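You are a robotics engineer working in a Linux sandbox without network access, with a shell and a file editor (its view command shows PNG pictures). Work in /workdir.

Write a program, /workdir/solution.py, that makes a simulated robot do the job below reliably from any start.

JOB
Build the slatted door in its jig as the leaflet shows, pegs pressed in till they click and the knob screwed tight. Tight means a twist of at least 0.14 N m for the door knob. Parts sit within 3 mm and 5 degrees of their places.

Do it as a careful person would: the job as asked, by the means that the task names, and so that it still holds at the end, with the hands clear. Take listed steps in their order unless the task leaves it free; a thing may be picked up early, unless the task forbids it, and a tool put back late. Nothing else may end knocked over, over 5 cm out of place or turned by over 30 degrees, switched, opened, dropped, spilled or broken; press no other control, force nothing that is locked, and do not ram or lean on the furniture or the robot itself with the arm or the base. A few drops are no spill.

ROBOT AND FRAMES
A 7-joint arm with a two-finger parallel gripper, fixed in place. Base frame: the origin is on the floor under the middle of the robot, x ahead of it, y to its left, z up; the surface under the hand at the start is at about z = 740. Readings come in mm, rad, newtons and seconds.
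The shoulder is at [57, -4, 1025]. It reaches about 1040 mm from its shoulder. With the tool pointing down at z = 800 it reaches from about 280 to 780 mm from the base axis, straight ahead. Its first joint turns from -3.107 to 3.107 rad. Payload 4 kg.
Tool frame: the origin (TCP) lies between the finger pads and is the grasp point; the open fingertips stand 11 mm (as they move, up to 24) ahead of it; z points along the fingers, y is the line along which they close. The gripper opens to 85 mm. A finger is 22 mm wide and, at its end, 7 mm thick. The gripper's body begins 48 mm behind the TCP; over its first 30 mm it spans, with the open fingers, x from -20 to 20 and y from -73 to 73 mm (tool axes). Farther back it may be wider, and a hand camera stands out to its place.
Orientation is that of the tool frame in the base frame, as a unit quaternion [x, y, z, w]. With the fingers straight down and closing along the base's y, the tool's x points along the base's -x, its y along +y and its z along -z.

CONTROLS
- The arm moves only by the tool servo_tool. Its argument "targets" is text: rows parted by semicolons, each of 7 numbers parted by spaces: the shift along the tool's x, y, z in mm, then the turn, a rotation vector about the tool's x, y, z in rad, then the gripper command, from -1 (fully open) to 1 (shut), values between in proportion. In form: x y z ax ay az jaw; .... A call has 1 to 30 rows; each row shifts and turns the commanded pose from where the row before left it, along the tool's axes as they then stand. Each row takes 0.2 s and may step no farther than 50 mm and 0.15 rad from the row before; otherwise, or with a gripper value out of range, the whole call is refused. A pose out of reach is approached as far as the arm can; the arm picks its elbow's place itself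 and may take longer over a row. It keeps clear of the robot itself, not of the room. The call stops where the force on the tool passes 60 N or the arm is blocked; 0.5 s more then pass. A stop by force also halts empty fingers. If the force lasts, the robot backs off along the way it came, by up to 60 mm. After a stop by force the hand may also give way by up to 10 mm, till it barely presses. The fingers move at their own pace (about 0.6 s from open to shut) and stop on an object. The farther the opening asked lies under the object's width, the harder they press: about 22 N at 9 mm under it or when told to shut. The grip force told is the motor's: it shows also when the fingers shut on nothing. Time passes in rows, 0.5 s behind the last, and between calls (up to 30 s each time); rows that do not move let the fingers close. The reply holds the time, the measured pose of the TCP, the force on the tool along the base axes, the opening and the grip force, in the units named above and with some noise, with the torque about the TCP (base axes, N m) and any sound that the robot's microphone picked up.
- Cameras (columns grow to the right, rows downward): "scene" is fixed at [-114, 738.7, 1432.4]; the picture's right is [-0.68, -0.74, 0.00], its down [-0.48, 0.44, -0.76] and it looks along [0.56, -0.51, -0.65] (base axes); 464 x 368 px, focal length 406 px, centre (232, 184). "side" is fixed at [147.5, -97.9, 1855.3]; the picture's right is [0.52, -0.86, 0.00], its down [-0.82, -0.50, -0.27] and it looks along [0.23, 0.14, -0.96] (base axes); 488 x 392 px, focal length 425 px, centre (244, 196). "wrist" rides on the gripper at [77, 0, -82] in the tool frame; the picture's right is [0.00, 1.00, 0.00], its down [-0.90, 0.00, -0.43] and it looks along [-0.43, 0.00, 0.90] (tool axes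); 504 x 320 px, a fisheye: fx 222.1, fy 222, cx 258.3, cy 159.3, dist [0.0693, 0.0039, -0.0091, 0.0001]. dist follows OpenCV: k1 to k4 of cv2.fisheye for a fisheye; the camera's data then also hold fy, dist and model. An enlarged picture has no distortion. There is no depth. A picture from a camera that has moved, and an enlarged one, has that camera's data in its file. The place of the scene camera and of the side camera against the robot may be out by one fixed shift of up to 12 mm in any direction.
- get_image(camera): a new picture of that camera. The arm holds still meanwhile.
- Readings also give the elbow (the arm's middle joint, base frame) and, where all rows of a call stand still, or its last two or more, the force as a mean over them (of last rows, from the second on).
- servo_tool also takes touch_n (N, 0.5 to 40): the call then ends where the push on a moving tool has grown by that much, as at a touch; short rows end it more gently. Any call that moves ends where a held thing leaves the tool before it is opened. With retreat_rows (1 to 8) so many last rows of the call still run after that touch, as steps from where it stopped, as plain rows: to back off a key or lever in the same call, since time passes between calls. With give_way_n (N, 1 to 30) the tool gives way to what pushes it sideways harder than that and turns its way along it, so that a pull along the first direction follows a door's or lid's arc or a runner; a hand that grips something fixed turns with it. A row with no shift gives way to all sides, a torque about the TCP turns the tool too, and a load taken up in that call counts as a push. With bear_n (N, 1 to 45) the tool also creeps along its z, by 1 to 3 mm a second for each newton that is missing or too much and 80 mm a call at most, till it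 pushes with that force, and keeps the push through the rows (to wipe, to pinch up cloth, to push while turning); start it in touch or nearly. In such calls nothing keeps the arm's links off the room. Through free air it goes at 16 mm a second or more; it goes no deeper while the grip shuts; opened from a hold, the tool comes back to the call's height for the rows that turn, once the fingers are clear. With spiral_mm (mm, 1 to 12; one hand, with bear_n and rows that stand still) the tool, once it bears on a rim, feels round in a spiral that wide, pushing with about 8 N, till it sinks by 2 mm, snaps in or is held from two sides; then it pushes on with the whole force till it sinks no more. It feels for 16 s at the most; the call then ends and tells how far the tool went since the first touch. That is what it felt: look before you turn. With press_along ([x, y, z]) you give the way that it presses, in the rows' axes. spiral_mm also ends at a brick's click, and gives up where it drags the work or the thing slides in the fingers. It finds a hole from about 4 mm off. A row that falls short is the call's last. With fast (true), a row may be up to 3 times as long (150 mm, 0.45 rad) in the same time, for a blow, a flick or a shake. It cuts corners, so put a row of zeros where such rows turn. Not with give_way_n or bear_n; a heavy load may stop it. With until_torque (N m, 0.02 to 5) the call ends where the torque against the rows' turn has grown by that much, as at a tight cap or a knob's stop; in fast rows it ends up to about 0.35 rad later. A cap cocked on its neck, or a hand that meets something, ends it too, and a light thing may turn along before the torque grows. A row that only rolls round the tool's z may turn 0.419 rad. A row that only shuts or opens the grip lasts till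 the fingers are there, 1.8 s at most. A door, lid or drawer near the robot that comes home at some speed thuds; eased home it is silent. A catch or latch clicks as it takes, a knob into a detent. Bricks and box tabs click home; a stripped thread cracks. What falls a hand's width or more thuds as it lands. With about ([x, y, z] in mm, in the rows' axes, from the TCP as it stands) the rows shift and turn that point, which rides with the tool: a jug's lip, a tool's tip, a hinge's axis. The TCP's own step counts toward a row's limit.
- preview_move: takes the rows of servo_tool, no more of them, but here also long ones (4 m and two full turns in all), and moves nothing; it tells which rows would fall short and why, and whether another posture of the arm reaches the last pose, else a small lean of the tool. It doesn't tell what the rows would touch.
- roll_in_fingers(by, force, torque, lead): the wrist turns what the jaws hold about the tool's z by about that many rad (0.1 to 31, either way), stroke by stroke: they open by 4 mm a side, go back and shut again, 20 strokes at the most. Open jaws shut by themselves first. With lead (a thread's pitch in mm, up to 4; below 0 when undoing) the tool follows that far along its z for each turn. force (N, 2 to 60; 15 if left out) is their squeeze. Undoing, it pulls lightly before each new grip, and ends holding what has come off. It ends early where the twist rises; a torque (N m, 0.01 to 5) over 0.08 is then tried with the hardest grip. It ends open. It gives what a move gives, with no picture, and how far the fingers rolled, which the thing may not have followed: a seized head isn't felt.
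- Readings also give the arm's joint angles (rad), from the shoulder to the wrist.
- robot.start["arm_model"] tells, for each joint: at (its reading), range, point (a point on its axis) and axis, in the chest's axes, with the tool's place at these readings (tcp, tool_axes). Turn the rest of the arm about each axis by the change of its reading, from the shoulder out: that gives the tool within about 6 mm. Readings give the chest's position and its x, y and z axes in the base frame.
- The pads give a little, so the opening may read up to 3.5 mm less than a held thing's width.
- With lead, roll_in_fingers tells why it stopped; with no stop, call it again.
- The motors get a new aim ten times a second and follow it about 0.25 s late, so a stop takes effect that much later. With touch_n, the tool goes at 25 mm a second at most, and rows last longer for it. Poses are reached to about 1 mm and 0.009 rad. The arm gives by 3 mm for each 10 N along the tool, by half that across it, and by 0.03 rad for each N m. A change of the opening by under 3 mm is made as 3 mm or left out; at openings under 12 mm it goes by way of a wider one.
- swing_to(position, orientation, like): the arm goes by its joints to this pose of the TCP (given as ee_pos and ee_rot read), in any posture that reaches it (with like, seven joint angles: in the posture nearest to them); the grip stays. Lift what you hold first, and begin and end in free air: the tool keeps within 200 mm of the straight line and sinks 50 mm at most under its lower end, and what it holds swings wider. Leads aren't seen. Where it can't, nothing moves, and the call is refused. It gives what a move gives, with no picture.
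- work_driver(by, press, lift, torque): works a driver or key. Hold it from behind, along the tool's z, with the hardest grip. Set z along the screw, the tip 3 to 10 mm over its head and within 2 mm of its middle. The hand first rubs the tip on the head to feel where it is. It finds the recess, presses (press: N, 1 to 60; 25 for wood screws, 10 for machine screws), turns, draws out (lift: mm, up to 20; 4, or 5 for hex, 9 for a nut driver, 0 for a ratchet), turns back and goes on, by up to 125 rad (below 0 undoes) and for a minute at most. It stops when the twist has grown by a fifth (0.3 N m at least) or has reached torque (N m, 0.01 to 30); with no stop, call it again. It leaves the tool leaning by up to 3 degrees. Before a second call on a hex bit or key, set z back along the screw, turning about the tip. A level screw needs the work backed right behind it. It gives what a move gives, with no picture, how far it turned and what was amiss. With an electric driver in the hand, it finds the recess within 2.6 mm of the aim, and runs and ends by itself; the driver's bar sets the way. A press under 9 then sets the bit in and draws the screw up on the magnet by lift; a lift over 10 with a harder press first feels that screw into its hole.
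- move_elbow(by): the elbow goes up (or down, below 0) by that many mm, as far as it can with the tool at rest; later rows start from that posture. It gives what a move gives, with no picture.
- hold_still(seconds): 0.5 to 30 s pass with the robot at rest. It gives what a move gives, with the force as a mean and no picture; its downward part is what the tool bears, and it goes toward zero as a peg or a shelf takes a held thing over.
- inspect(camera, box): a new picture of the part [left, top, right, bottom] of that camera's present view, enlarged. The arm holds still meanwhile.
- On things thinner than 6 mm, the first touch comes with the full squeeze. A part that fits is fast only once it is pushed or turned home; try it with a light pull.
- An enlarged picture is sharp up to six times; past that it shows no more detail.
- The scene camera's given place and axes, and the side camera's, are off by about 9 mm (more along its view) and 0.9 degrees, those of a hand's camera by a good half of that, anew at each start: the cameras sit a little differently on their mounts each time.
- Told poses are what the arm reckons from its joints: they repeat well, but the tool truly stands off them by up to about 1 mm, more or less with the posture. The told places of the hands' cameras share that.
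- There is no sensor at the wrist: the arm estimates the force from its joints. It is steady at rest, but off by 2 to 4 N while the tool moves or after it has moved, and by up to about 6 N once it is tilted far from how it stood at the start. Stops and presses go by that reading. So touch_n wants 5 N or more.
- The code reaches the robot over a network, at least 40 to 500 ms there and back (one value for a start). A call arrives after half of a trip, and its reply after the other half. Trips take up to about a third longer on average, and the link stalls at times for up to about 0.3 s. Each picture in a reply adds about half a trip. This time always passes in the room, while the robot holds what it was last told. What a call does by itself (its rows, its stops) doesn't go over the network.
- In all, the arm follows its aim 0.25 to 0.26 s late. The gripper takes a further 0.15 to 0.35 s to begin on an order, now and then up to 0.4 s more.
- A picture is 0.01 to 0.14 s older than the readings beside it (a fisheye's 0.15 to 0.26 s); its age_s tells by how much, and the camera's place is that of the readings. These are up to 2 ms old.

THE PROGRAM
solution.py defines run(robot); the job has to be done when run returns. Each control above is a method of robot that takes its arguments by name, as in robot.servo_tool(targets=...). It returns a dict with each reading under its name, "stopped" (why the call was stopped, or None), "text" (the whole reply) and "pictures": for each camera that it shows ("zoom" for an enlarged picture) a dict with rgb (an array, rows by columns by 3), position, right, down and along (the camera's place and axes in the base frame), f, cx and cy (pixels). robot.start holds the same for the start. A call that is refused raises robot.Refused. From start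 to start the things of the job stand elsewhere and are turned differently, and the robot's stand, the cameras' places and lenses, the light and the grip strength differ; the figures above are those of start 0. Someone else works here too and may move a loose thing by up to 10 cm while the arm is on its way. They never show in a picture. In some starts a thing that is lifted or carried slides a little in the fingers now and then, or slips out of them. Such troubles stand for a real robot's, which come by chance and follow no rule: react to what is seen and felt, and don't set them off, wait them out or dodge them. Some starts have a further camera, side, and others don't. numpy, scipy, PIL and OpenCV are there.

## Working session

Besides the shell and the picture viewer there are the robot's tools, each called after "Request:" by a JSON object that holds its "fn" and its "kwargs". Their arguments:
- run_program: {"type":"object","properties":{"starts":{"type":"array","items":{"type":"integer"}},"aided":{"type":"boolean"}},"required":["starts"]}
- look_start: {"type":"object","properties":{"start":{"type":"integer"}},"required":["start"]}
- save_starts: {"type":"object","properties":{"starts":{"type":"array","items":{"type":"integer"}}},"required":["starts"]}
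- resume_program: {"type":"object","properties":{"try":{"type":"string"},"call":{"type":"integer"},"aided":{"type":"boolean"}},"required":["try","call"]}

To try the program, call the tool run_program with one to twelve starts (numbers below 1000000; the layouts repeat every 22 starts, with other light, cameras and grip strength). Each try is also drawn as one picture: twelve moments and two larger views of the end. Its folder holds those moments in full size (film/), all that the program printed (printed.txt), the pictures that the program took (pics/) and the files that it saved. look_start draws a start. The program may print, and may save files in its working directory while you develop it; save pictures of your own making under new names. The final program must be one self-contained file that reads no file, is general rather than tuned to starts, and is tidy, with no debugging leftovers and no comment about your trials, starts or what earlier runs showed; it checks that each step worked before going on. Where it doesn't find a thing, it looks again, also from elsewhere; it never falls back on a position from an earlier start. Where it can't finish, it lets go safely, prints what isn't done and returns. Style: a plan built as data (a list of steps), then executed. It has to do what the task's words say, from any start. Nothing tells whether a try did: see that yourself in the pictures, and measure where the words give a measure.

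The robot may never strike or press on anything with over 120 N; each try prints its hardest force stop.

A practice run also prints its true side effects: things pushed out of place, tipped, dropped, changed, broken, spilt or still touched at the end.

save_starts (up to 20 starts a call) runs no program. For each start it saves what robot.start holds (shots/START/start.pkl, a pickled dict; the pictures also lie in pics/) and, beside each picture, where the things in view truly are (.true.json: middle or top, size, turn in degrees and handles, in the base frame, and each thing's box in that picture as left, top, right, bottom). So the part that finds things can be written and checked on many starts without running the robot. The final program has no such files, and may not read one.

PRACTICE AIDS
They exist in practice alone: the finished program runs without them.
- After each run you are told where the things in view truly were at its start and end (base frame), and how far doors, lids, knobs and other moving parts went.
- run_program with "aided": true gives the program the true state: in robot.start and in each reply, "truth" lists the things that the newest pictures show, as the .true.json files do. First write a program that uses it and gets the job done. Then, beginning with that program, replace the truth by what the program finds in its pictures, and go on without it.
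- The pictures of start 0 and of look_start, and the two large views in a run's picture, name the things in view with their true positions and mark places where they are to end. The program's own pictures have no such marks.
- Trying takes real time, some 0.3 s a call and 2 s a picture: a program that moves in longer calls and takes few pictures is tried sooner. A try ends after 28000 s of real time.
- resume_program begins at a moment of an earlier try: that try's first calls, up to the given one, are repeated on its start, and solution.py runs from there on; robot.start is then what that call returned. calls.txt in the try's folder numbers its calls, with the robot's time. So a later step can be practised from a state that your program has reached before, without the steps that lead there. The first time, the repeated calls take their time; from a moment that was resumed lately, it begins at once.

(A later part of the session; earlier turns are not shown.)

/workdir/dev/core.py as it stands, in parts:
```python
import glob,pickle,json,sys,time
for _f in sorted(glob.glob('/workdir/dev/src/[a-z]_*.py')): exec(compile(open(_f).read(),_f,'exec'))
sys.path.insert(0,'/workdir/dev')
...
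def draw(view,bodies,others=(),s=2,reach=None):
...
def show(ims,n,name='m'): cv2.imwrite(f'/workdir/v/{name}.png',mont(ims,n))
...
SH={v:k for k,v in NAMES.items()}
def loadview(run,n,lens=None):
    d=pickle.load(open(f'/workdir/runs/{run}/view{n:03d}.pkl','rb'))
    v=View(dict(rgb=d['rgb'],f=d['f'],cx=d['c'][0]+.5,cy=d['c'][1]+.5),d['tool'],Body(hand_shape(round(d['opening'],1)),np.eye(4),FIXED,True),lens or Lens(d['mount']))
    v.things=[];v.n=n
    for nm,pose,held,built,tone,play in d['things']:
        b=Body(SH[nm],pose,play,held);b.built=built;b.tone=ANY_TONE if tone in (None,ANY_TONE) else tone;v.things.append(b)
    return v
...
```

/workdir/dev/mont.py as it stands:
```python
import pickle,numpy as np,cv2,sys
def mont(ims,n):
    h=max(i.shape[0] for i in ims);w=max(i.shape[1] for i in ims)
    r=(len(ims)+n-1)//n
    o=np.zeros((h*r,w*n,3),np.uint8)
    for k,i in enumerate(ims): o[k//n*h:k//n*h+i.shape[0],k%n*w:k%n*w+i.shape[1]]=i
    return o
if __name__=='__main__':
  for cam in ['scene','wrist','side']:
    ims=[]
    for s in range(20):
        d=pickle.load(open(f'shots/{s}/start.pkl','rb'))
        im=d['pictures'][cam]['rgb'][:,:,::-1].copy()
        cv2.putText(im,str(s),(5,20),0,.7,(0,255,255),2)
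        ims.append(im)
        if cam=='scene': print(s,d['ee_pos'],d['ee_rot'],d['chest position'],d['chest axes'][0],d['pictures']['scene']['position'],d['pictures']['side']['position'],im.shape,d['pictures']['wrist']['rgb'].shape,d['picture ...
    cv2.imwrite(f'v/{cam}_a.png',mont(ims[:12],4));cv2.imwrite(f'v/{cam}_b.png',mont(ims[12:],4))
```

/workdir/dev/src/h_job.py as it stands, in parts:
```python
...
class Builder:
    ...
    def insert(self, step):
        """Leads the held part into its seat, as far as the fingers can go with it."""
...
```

View /workdir/v/m.png

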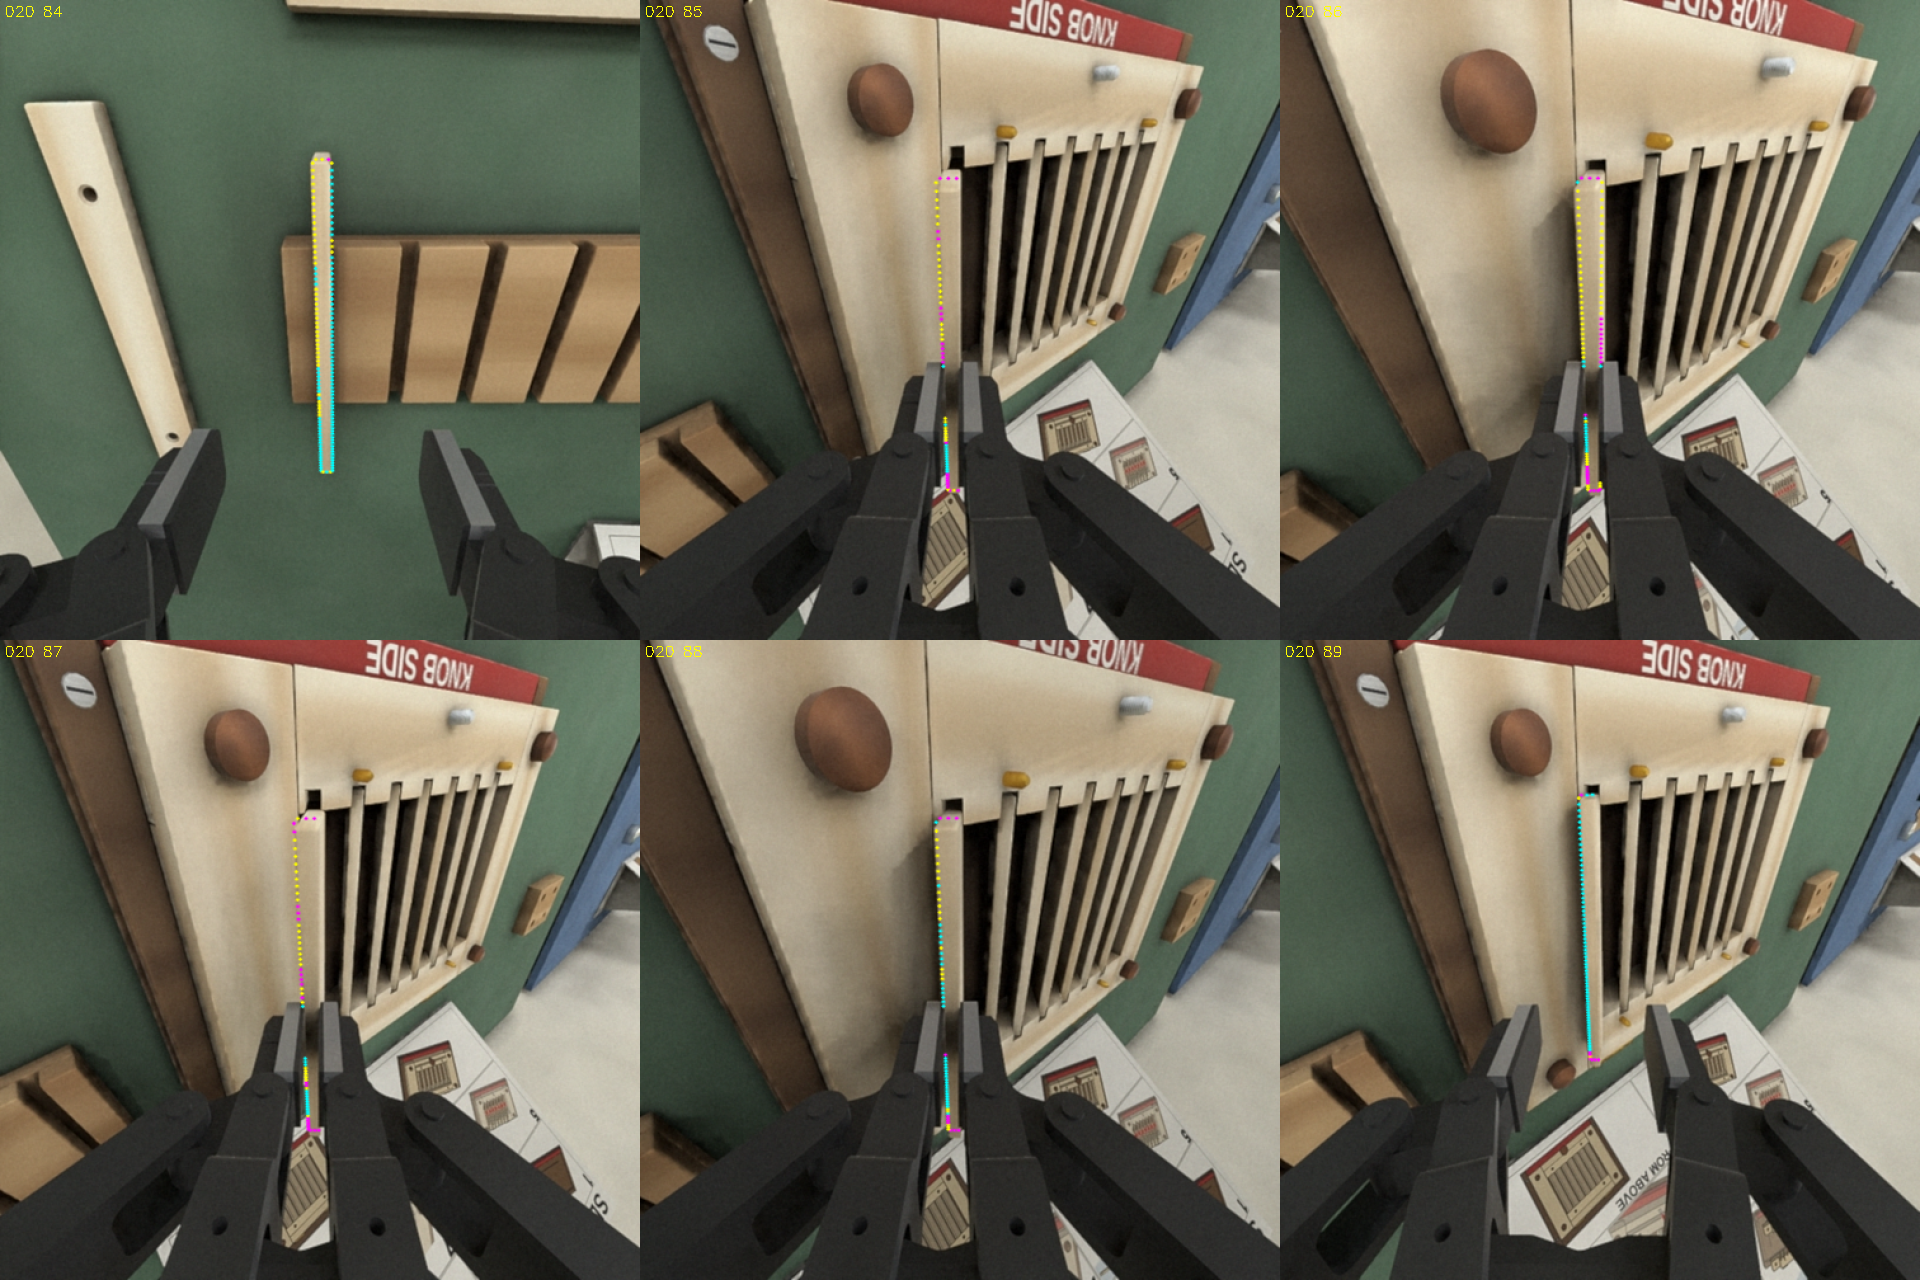

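```bash
cd /workdir/runs/020_start8; awk '/STEP 7/,0' log.txt | cut -c1-260 | head -120
```

```text
   STEP 7 press in peg 3 call 133 t 292.6 real 469
   spot PEG 38 1.00/84 [0.2 -0.2 0.4 | -4 -0 -1]
   choice 6.6 [17.6  7.   0. ] stance [713.97   0.8  769.2   -0.    -0.32   3.14] q [ 0.8   1.02  0.    1.16  0.    0.64 -0.  ]
   gripped 17.6 err [-0.4 0.2 -0.5 | -4 -1 -1] [0.5 0.6 0.5]
   stage [399.69 289.14 747.42] 9.26
   [311.2] [400.0, 291.3, 799.2] 17.6 out of reach, approached as far as the arm can: row 1
   elbow [ 0.27  0.65 -0.34  2.02 -0.21  0.35  1.22] [ 0.52  0.61  0.    2.03 -0.7   0.44  1.68]
   [314.4] [400.2, 291.2, 769.6] 17.6 stopped in row 12: TOUCH
   fallen PEG [39, 40, 41] 0.97 [399.99 289.34 748.46] up [-0.99 -0.04  0.15] 0.96 [399.99 289.35 748.46] up [-0.94 -0.3   0.15]
   confirm BLOCK [0.99 0.   0.88] [208.   0. 104.] [0.2 -1.7 -0.1 | 1 -0 -2]
   confirm PEG [0.99 0.98 0.91] [87. 85. 83.] [-0.3 -0.0 0.0 | 0 1 -0]
   search [39, 40, 41] missing []
   spot PEG 42 0.97/53 [-0.1 0.0 0.6 | 1 -6 0]
   choice 11.3 [17.6  7.  12. ] stance [460.28   0.74 767.19  -0.59   0.54   3.97] q [1.   1.18 0.   1.08 0.4  1.59 0.43]
   gripped 17.6 err [-0.1 0.2 0.6 | 4 1 1] [-0.4  1.1  2.1]
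   TRUTH before PEG d [ 147.8 -110.2  152.8] yaw -109.0 180 tilt 0 1
   held 43 [0.97] [-0.4 -0.1 -1.0 | -0 1 -0]
   door 44 drift [0.0 -0.2 0.4 | -0 -0 -0] KNOB 0.60/88 [-0.57  0.27 -0.  ] HING 0.94/186 [-0.32 -0.01  0.  ] NARR 0.93/73 [-0.12  0.02 -0.  ] WIDE 0.97/81 [ 0.25  0.49 -0.02]
   down [-0.2  0.5  4.4] [0.2 -0.2 13.9 | -2 5 2] None
   TRUTH before PEG d [ 164.2 -110.4  130.5] yaw -109.0 180 tilt 0 0
   held 45 [0.99] [0.4 -0.0 -0.6 | -0 0 -0]
   proud 14.7 short 12
   door 46 drift [0.1 0.1 0.4 | -0 0 -0] KNOB 0.67/110 [-0.13 -0.03 -0.  ] HING 0.93/189 [-0.05  0.04  0.  ] NARR 0.94/98 [ 0.05  0.05 -0.  ] WIDE 1.00/90 [-0.27 -0.06 -0.01]
   check 46 1.00/48 [-0.0 -0.6 9.2 | 0 3 -0]
   check 46 1.00/48 [0.1 -0.6 15.5 | 5 0 2]
   TRUTH placed PEG d [  0.8 236.7  -8.6] yaw -109.0 180 tilt 0 1
   door 47 drift [0.0 -0.0 0.2 | 1 -0 0] KNOB 0.75/112 [-0.32 -0.01 -0.01] HING 0.98/142 [-0.14 -0.03 -0.01] WIDE 0.81/137 [-0.03  0.41  0.01]
   [375.6] [571.4, -120.5, 816.0] 0.0 heard: snap
   press [-6.8  1.3 26.7] [0.98 0.77 0.5 ] None
   door 48 drift [-0.0 0.0 0.4 | -0 0 0] KNOB 0.75/86 [ 0.02 -0.03 -0.  ] HING 0.98/130 [-0.08 -0.13 -0.01] WIDE 0.99/132 [-0.14  0.08 -0.  ]
   check 48 0.96/44 [-0.4 -1.2 2.6 | -7 -1 1]
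   check 48 0.96/44 [-0.5 -1.3 2.8 | -7 -1 1]
   TRUTH placed PEG d [  0.2 236.   -2.2] yaw -109.0 180 tilt 0 0
   misfit 3.2
   [385.6] [514.8, -32.2, 938.0] 85.0 out of reach, approached as far as the arm can: row 1
   elbow [ 0.76  0.4   0.6   2.03  0.62  0.6  -0.84] [ 0.31  0.36  0.    2.02  0.9   0.77 -1.11]
   fallen PEG [49, 50, 51] 0.94 [ 571.   -120.09  775.28] up [0.05 0.   1.  ] 0.64 [ 571.71 -120.78  798.29] up [ 0.13  0.08 -0.99]
   confirm STRIP [0.98 0.93 1.  ] [133.  88.  14.] [0.3 0.2 -0.1 | 0 1 2]
   confirm STRIP [1.   0.96 0.  ] [ 57. 110.   0.] [-0.0 -0.1 -0.0 | -0 -0 2]
   confirm SLAT [0.98 1.   0.99] [176. 163. 150.] [-0.2 -0.1 -0.1 | 0 0 -0]
   confirm SLAT [1.   0.99 1.  ] [176. 163. 150.] [-0.3 -0.2 -0.1 | 0 0 1]
   confirm SLAT [0.95 1.   1.  ] [176. 163.  94.] [0.3 0.1 -0.1 | -0 -0 0]
   confirm LEAFLET [1. 1. 1.] [61. 51. 70.] [-0.4 -0.5 0.6 | 1 -1 -1]
   confirm PEG [0.88 0.9  0.86] [45. 42. 45.] [-0.0 -0.0 0.0 | 1 0 13]
   search [49, 50, 51] missing []
press in peg 3: the part is not in its place
   spot PEG 52 1.00/45 [0.7 -0.8 0.4 | -1 3 -1]
   choice 10.8 [17.6  7.  12. ] stance [529.49  -0.24 806.37   0.36   0.31   2.29] q [-0.41  1.03  0.    1.07 -0.3   1.43 -0.58]
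   gripped 17.9 err [-0.5 0.3 -1.7 | 2 2 4] [-0.5 -0.7  5.4]
   TRUTH before PEG d [217.7   2.8 -86.3] yaw -109.0 180 tilt 5 0
   held 53 [0.21 0.5  0.5  0.5  0.5  0.51 0.33 0.5  0.47] [0.0 -0.1 0.1 | -0 -1 -0]
   door 54 drift [-0.3 -0.3 -0.1 | 0 -0 -0] HING 0.06/62 [-0.   -0.39  0.  ] WIDE 0.05/144 [0.   0.24 0.  ]
   [422.0] [569.2, -115.0, 823.4] 17.9 stopped in row 11: TOUCH
   down [0.5 0.3 0.7] [0.6 0.6 19.2 | 3 -7 -1] stopped in row 11: the force on the tool changed by as much 
   TRUTH before PEG d [ 209.4    5.3 -108.1] yaw -109.0 180 tilt 2 1
   held 55 [0.1  0.63 0.63 0.63 0.63 0.63 0.19 0.54 0.44] [1.5 0.2 2.5 | -0 -36 0]
   TRUTH after PEG d [ 208.3    5.1 -111. ] yaw -109.0 180 tilt 2 3
   proud 16.6 short 12
   door 56 drift [0.3 1.0 -0.4 | -1 0 0] HING 0.32/56 [-0.61 -0.83 -0.  ] WIDE 0.27/146 [-2.23  0.03  0.03]
   check 56 0.11/36 [1.5 0.1 0.1 | -0 -2 0]
   check 56 0.80/58 [0.6 0.1 16.9 | 32 21 -1]
   TRUTH placed PEG d [  1.8 235.2  -6.3] yaw -109.0 180 tilt 2 2
   door 57 drift [0.6 0.4 0.2 | -0 0 0] KNOB 0.37/29 [ 0.01 -0.09  0.  ] HING 0.22/96 [ 0.04  0.57 -0.  ] WIDE 0.33/161 [-0.03 -0.84  0.  ]
   [436.5] [574.1, -121.4, 826.3] 0.0 stopped in row 27: TOUCH
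   press [-1.8  0.   4.6] [ 0.86 -1.25 10.74] stopped in row 27: the force on the tool
   door 58 drift [0.4 0.5 -0.1 | 0 0 0] KNOB 0.51/34 [-0.15 -0.59  0.01] HING 0.31/96 [ 0.44  0.86 -0.01] WIDE 0.33/169 [-0.37 -0.86  0.01]
press in peg 3: 50 is not a number from 0.5 to 40
   spot PEG 59 1.00/44 [-2.5 4.3 -0.6 | 1 -5 -123]
   choice 9.7 [17.6  7.  12. ] stance [527.77  -0.24 818.23   0.     0.     2.02] q [-0.24  0.75  0.    1.52 -0.    0.87 -1.12]
   gripped 17.6 err [0.1 -0.1 -0.1 | -1 -2 -5] [1.1 0.3 1.3]
   TRUTH before PEG d [-222.2  -73.    41.9] yaw -108.0 180 tilt 5 0
   held 60 [0.33 0.36 0.39 0.35 0.6  0.44 0.45 0.35 0.35] [-0.1 0.0 2.4 | -0 -379 0]
   TRUTH after PEG d [-218.3  -73.1   40. ] yaw -108.0 -179 tilt 5 22
   door 61 drift [-0.1 -0.1 -0.2 | 0 -0 -0] KNOB 0.07/32 [-0.03 -0.    0.  ] HING 0.18/75 [-0.27 -0.25  0.01] WIDE 0.15/181 [-0.32  0.12 -0.  ]
   down [-1.5 -1.7  3.5] [2.7 1.1 12.6 | 4 -8 -1] None
   TRUTH before PEG d [-214.7  -77.9  -67.2] yaw -109.0 -180 tilt 2 1
   held 62 [0.84] [-0.9 -0.1 -0.4 | -0 0 -0]
   proud 12.7 short 12
   door 63 drift [-0.8 0.5 -1.4 | -0 -1 0] HING 0.97/86 [-1.38  0.8   0.02] WIDE 0.68/124 [ 1.97  0.04 -0.01]
   check 63 0.53/34 [2.5 -1.6 2.7 | 8 3 1]
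   check 63 1.00/33 [2.5 0.5 14.4 | 13 -9 -0]
   TRUTH placed PEG d [ -0.9 237.5 -11.8] yaw -109.0 -180 tilt 2 2
   door 64 drift [-0.8 0.4 -0.2 | -0 -0 0] HING 0.24/28 [ 0.07 -0.08  0.  ] WIDE 0.26/149 [ 0.95 -0.47  0.  ]
   press [-5.4  1.9 28.3] [-0.45 -0.28  0.03] None
   door 65 drift [0.1 0.6 0.1 | -0 0 -0] HING 0.59/22 [-0.12 -0.35  0.  ] WIDE 0.83/150 [ 0.36  0.63 -0.01]
press in peg 3: 50 is not a number from 0.5 to 40
   spot PEG 66 0.72/44 [4.7 5.3 -0.3 | -2 1 35]
   choice 11.7 [17.6  7.  12. ] stance [521.75  -0.24 816.11   0.    -0.     1.13] q [-0.24  0.75  0.    1.55 -0.    0.85 -2.01]
   gripped 0.0 err [0.1 -0.0 -0.2 | -3 5 1] [0.7 0.4 2. ]
press in peg 3: the fingers did not close on the part
   fallen PEG [67, 68, 69] 0.93 [ 568.79 -119.83  775.78] up [-0.08  0.03  1.  ] 0.64 [ 571.04 -121.2   798.6 ] up [ 0.13  0.07 -0.99]
   confirm STRIP [0.96 0.97 1.  ] [156. 102.  18.] [0.3 -0.1 -0.1 | 0 1 -1]
   confirm STRIP [1.   0.92 0.  ] [ 64. 114.   0.] [0.1 -0.2 0.0 | -0 -0 -1]
   confirm SLAT [0.96 1.   0.99] [176. 163. 150.] [0.1 0.0 -0.1 | 0 0 -0]
   confirm SLAT [0.99 0.99 1.  ] [176. 163. 150.] [0.1 0.0 -0.1 | 0 1 -0]
   confirm SLAT [0.99 1.   1.  ] [176. 163. 109.] [-0.0 0.1 -0.0 | -0 -0 -1]
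   confirm LEAFLET [1. 1. 1.] [59. 50. 70.] [-0.3 -0.1 0.5 | 0 -1 -1]
   confirm PEG [0.96 0.75 0.87] [46. 32. 46.] [-0.0 -0.0 -0.0 | -2 1 26]
   search [67, 68, 69] missing []
   spot PEG 70 1.00/46 [1.2 -1.2 0.2 | 2 -3 -22]
   choice 10.9 [17.6  7.  12. ] stance [529.66  -0.24 806.52   0.35   0.33   2.34] q [-0.41  1.04  0.    1.04 -0.28  1.45 -0.55]
   gripped 17.9 err [-0.4 0.2 -2.2 | -0 2 1] [-0.2  0.2  5.8]
   TRUTH before PEG d [220.9  35.9 -68.3] yaw -110.0 -180 tilt 6 1
   held 71 [0.46 0.5  0.49 0.49 0.52 0.5  0.47 0.47 0.43] [2.2 0.2 0.9 | -0 -2 0]
   TRUTH after PEG d [218.8  35.8 -69.2] yaw -110.0 -180 tilt 6 1
   door 72 drift [0.0 0.1 0.0 | -0 0 0] HING 0.26/66 [-0.05  0.15 -0.  ] WIDE 0.04/147 [-0. -0.  0.]
   [541.5] [571.5, -116.4, 824.3] 17.6 stopped in row 12: TOUCH
   down [-0.2  0.7  1. ] [-0.6 0.8 18.1 | 4 -4 2] stopped in row 12: the force on the tool changed by as much 
   TRUTH before PEG d [212.2  37.3 -87.8] yaw -110.0 -180 tilt 2 1
   held 73 [0.47 0.65 0.66 0.62 0.66 0.66 0.41 0.62 0.67] [-1.6 0.2 3.4 | -0 -140 0]
   TRUTH after PEG d [215.8  37.1 -92.4] yaw -110.0 -179 tilt 2 9
   proud 16.4 short 12
   door 74 drift [-0.4 0.9 0.0 | -0 -0 1] HING 0.36/61 [ 0.31  1.35 -0.  ] WIDE 0.06/153 [-0.    0.03  0.  ]
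   check 74 0.13/46 [1.8 0.5 0.5 | 1 -2 0]
   check 74 0.87/54 [-1.8 3.5 16.2 | 131 42 9]
   TRUTH placed PEG d [  1.4 236.7  -5.7] yaw -110.0 -179 tilt 1 8
   door 75 drift [0.3 0.3 0.1 | -0 0 1] KNOB 0.30/34 [ 0. -0. -0.] HING 0.22/101 [-0.09  0.46 -0.  ] WIDE 0.11/163 [-0.   -0.35  0.  ]
   [555.6] [571.3, -119.2, 826.2] 0.0 stopped in row 25: TOUCH
   press [ 0.6 -0.6  6.2] [ 0.69  0.06 10.57] stopped in row 25: the force on the tool
   door 76 drift [0.4 0.3 0.1 | -0 0 1] KNOB 0.28/34 [-0.01 -0.01  0.  ] HING 0.25/109 [-0.33  0.37 -0.  ] WIDE 0.12/162 [-0.   -0.21  0.  ]
```

```bash
cd /workdir/runs/020_start2; awk '/STEP 19/,0' log.txt | cut -c1-260 | head -90
```

```text
   STEP 19 screw on the knob call 372 t 812.5 real 1477
   spot KNOB 98 1.00/74 [1.0 1.2 -0.2 | -0 -0 -40]
   spot KNOB 99 1.00/74 [-0.1 -0.1 -0.2 | -0 0 -18]
   spot KNOB 100 1.00/74 [-0.2 0.1 -0.2 | -0 -0 -13]
   choice 10.7 [30.  7.  3.] stance [694.58  -1.13 777.33  -0.     0.     3.47] q [-1.13  1.2   0.    0.65  0.    1.28  0.33]
   gripped 29.5 err [0.3 -0.1 0.7 | 1 -3 -4] [-0.4 -0.9 -0.2]
   TRUTH before unseen []
   held 101 [1.] [-0.9 -0.1 -0.3 | -0 -8 -0]
   door 102 drift [0.3 -0.9 0.5 | -1 -0 -0] FRAM 0.85/204 [ 0.03 -1.35 -0.01]
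   [843.3] [380.2, -99.6, 829.6] 29.5 stopped in row 5: TOUCH
   down [-0.2 -0.6 -0.4] [0.2 -0.1 10.6 | 3 -1 -3] stopped in row 5: the force on the tool changed by as much a
   TRUTH before unseen []
   held 103 [1.] [-0.0 -0.0 0.1 | -0 -4 0]
   proud 10.7 short 3
   TRUTH before unseen []
   held 104 [1.] [0.0 -0.0 -0.0 | 0 -4 -0]
   door 105 drift [0.0 -0.6 0.6 | -1 -0 0] FRAM 0.82/209 [ 0.2  -0.74 -0.02]
   [851.3] [380.4, -99.6, 829.6] 29.5 stopped in row 6: TOUCH
   down [-0.2 -0.8  0.7] [-0.2 0.2 10.8 | 1 -1 -1] stopped in row 6: the force on the tool changed by as much a
   TRUTH before unseen []
   held 106 [0.98] [0.0 0.0 -0.0 | -0 -1 0]
   proud 10.8 short 3
   TRUTH before unseen []
   held 107 [0.99] [-0.0 0.0 0.0 | 0 -1 0]
   door 108 drift [0.1 -0.2 0.4 | -1 -0 0] FRAM 0.82/206 [ 0.02 -0.35 -0.01]
   [859.5] [382.0, -100.6, 828.2] 29.5 stopped in row 7: TOUCH
   down [ 0.4 -0.6  1. ] [1.0 1.9 9.2 | 1 -3 -0] stopped in row 7: the force on the tool changed by as much a
   TRUTH before unseen []
   held 109 [0.98] [-0.0 -0.0 -0.0 | 0 0 0]
   proud 9.2 short 3
   TRUTH before unseen []
   held 110 [1.] [-0.0 -0.0 -0.0 | 0 -1 -0]
   door 111 drift [0.0 -0.1 0.3 | -1 -0 0] FRAM 0.82/204 [ 0.01 -0.11 -0.01]
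   [867.4] [379.5, -98.9, 829.6] 29.5 stopped in row 5: TOUCH
   down [-1.3  1.4  0.3] [-0.7 -0.7 10.5 | -1 -2 0] stopped in row 5: the force on the tool changed by as much a
   TRUTH before unseen []
   held 112 [1.] [0.0 0.0 -0.0 | -0 -1 -0]
   proud 10.6 short 3
   stage [456.04 207.93 754.4 ] 8.903987485491754
   stage [456.04 207.93 754.4 ] 8.903691329219455
   stage [456.04 207.93 754.4 ] 8.903987485491752
   stage [456.04 207.93 754.4 ] 8.903987485491752
   stage [456.04 207.93 754.4 ] 8.903987485491747
   stage [456.04 207.93 754.4 ] 8.903691329219455
   stage [421.78 278.46 754.4 ] 8.903691329219455
   stage [421.78 278.46 754.4 ] 8.903987485491752
   stage [421.78 278.46 754.4 ] 8.902941544687364
   stage [421.78 278.46 754.4 ] 8.903987485491752
   stage [421.78 278.46 754.4 ] 8.903691329219457
   stage [421.78 278.46 754.4 ] 8.903987485491752
   stage [421.78 278.46 754.4 ] 8.903987485491758
   stage [351.8  280.01 754.4 ] 8.690253999083026
   stage [351.8  280.01 754.4 ] 8.690790802224695
   stage [351.8  280.01 754.4 ] 8.690907150646265
   stage [351.8  280.01 754.4 ] 8.688774707401564
   stage [351.8  280.01 754.4 ] 8.688783102378443
   stage [351.8  280.01 754.4 ] 8.68884542727374
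   stage [351.8  280.01 754.4 ] 8.689201004689224
   stage [363.69 394.37 754.4 ] 8.903691329219455
   stage [363.69 394.37 754.4 ] 8.903987485491754
   stage [363.69 394.37 754.4 ] 8.902941544687357
   stage [363.69 394.37 754.4 ] 8.903987485491758
   fallen KNOB [113, 114, 115] 1.00 [422.23 279.68 755.47] up [-0.03 -0.01  1.  ] 0.86 [423.63 280.07 755.72] up [-0.22  0.15  0.97]
   confirm BLOCK [0.99 0.96 0.93] [202. 138. 109.] [0.7 1.3 -0.1 | -1 -0 -2]
   confirm KNOB [1.   1.   0.99] [66. 66. 66.] [0.1 0.0 0.5 | -1 1 -13]
   search [113, 114, 115] missing []
screw on the knob: the part did not go in as it was held
   spot KNOB 116 1.00/69 [0.3 -0.4 -0.4 | 1 0 -17]
   choice 10.7 [30.  7.  3.] stance [457.7    0.66 777.79  -0.     0.     4.23] q [0.66 0.71 0.   1.81 0.   0.62 1.09]
   gripped 30.1 err [-0.5 -0.0 0.3 | -2 1 -4] [ 1.  -0.9  0.3]
   TRUTH before unseen []
   held 117 [0.98] [-0.7 0.0 -0.5 | -0 -9 -0]
   door 118 drift [0.2 -1.1 -0.0 | 0 -0 0] FRAM 0.86/205 [-0.06  1.56 -0.  ]
   [939.6] [383.2, -99.7, 824.7] 30.1 stopped in row 8: TOUCH
   down [0.3 0.8 2.2] [-0.6 0.2 5.5 | 0 -1 2] stopped in row 8: the force on the tool changed by as much a
   TRUTH before unseen []
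   held 119 [0.97] [0.0 -0.0 -0.1 | 0 -8 0]
   proud 5.8 short 3
   [1004.6] [384.4, -100.8, 823.1] 44.5 fingers rolled: 15.533 | strokes: 6
   roll [1.9 3.1 4.1 | 40 -3 -2964] None [ 0.55  0.78  1.28  2.2  -0.97  0.94 -3.  ]
   [1077.1] [384.0, -99.0, 822.0] 44.5 fingers rolled: 15.533 | strokes: 6
   roll [0.2 2.6 3.0 | 41 -11 -2783] None [ 0.53  0.75  1.22  2.2  -0.93  0.89 -2.87]
   [1126.0] [383.6, -99.7, 821.9] 44.5 fingers rolled: 6.301 | strokes: 5 | stopped: the twist at the wrist rose to the torque asked for
   roll [-0.6 1.6 2.9 | -15 0 204] the twist at the wrist rose to the torque asked for [ 0.02  0.47  0.41  2.18 -0.31  0.55 -0.55]
   door 120 drift [0.1 -0.7 0.1 | -0 0 -0] FRAM 0.83/319 [-0.19  0.89 -0.  ]
   check 120 0.56/68 [0.2 0.2 0.9 | -14 -25 -1]
   check 120 0.65/69 [0.8 0.3 2.3 | -37 -20 199]
   TRUTH placed unseen []
   misfit inf
   fallen KNOB [121, 122, 123] 0.72 [ 383.43 -100.02  796.78] up [-0.01  0.    1.  ] 0.59 [378.57 -99.84 797.36] up [-0.63  0.16  0.76]
```

```bash
cd /workdir; cat > dev/p9.py <<'E'
import sys;sys.path.insert(0,'/workdir/dev')
from core import *
ims=[]
for a in sys.argv[2:]:
    r,n=a.split(':')
    for k in n.split(','):
        v=loadview(r,int(k));sh=[SH[x] for x in sys.argv[1].split(',')]
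        bs=[b for b in v.things if b.shape in sh]
        im=draw(v,bs,v.things,s=1);im=cv2.resize(im,(640,int(640*im.shape[0]/im.shape[1])),interpolation=cv2.INTER_AREA)
        cv2.putText(im,r[:3]+' '+k,(4,16),0,.5,(0,255,255),1);ims.append(im)
show(ims,3 if len(ims)>4 else 2)
E
python3 dev/p9.py FRAME 020_start2:102,111,118,120; grep -h "press \[" runs/020_start*/log.txt | cut -c1-60 | paste - - -; grep -c "heard: snap" runs/020_start*/log.txt
```

```text
   press [-4.  -4.4 37.1] [ 0.79 -0.19 -1.1 ] None	   press [-5.8 -1.7 26.7] [ 1.64  0.26 -0.29] None	   press [-6.9  2.2 29.4] [ 1.05  0.1  -0.21] None
   press [-4.9  2.8 36.7] [-0.88  0.07 -1.64] None	   press [-3.5  0.1 21. ] [ 0.48 -0.08 -0.94] None	   press [-3.8 -0.6 17.3] [-0.02 -0.07 -1.06] None
   press [ 0.4 -0.1  1. ] [ 0.31  0.33 -0.71] stopped in row	   press [-0.4  0.3  1.9] [-0.19  0.82 -0.8 ] stopped in row	   press [-5.4 -1.1 32.8] [ 0.54  0.41 -1.32] None
   press [-7.8 -1.  24.3] [ 0.71  0.59 -0.49] None	   press [-5.4  1.3 22.5] [ 0.82 -1.41 -0.48] None	   press [-5.5  4.4 29. ] [ 1.3  -0.63 -1.01] None
   press [-3.6  0.2 14.8] [ 0.61  0.38 -1.62] None	   press [-2.8  1.9 16.4] [ 0.44  0.25 -1.02] None	   press [ 0.  -0.1  0. ] [ 0.41  0.65 -0.78] stopped in row
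   press [-1.9 -0.4  1.3] [ 0.47 -0.5  -0.92] stopped in row	   press [-5.  -1.  31.9] [ 0.93  0.76 -0.88] None	   press [-6.4 -2.5 24.2] [ 1.43 -0.61 -0.89] None
   press [-5.4  1.  24.7] [ 1.89 -0.37  0.14] None	   press [-6.7  0.9 31.7] [ 0.4  -1.03 -0.43] None	   press [-5.3 -0.4 18.9] [ 0.52  0.1  -1.1 ] None
   press [-6.2 -0.2 18.6] [ 0.43 -0.18 -1.27] None	   press [-0.7  0.1  1.8] [ 0.01  0.28 -0.58] stopped in row	   press [-0.7  0.8  1.8] [ 0.56  0.29 -0.77] stopped in row
   press [-6.4  1.7 37.5] [ 0.89  0.15 -1.61] None	   press [-4.6 -1.2 23.7] [ 2.27 -0.97 -0.7 ] None	   press [-2.8  3.4 22.7] [ 1.53 -1.43  0.11] None
   press [-5.9  6.3 31.7] [ 0.24 -0.07 -1.29] None	   press [-4.4 -0.1 20.9] [-0.    0.09 -1.12] None	   press [-4.1  2.8 17.7] [-0.12 -0.3  -0.92] None
   press [0.7 0.8 1.8] [ 1.58 -0.24 -0.91] stopped in row 24	   press [1.1 1.1 1.5] [-0.83  0.13 -0.83] stopped in row 24	   press [-7.2 -1.5 28.6] [ 0.34  0.05 -0.93] None
   press [-5.7 -3.2 20.6] [ 0.54 -0.28  0.01] None	   press [-5.   0.6 23.1] [ 0.86  0.22 -0.41] None	   press [-5.3  0.8 29.8] [ 0.97 -0.45 -1.09] None
   press [-3.7 -0.2 13.8] [-0.34 -0.09 -1.34] None	   press [-4.4  1.4 15.3] [ 0.03 -0.55 -0.91] None	   press [-3.7 -1.9 20.7] [-0.09 -0.06 -0.27] None
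   press [-4.2  0.  21.8] [-0.39  0.57 -0.54] None	   press [-5.2 -3.2 34.4] [ 1.06  0.1  -0.9 ] None	   press [-6.  -0.5 26.4] [ 0.46 -0.1  -0.56] None
   press [-6.8  1.3 26.7] [0.98 0.77 0.5 ] None	   press [-1.8  0.   4.6] [ 0.86 -1.25 10.74] stopped in row	   press [-5.4  1.9 28.3] [-0.45 -0.28  0.03] None
   press [ 0.6 -0.6  6.2] [ 0.69  0.06 10.57] stopped in row	   press [2.7 0.6 1.2] [-0.24 -0.3   9.41] stopped in row 26	   press [-6.6  1.6 26.8] [ 1.7  -0.71  0.33] None
runs/020_start0/log.txt:4
runs/020_start2/log.txt:4
runs/020_start3/log.txt:4
runs/020_start4/log.txt:4
runs/020_start7/log.txt:4
runs/020_start8/log.txt:3
```

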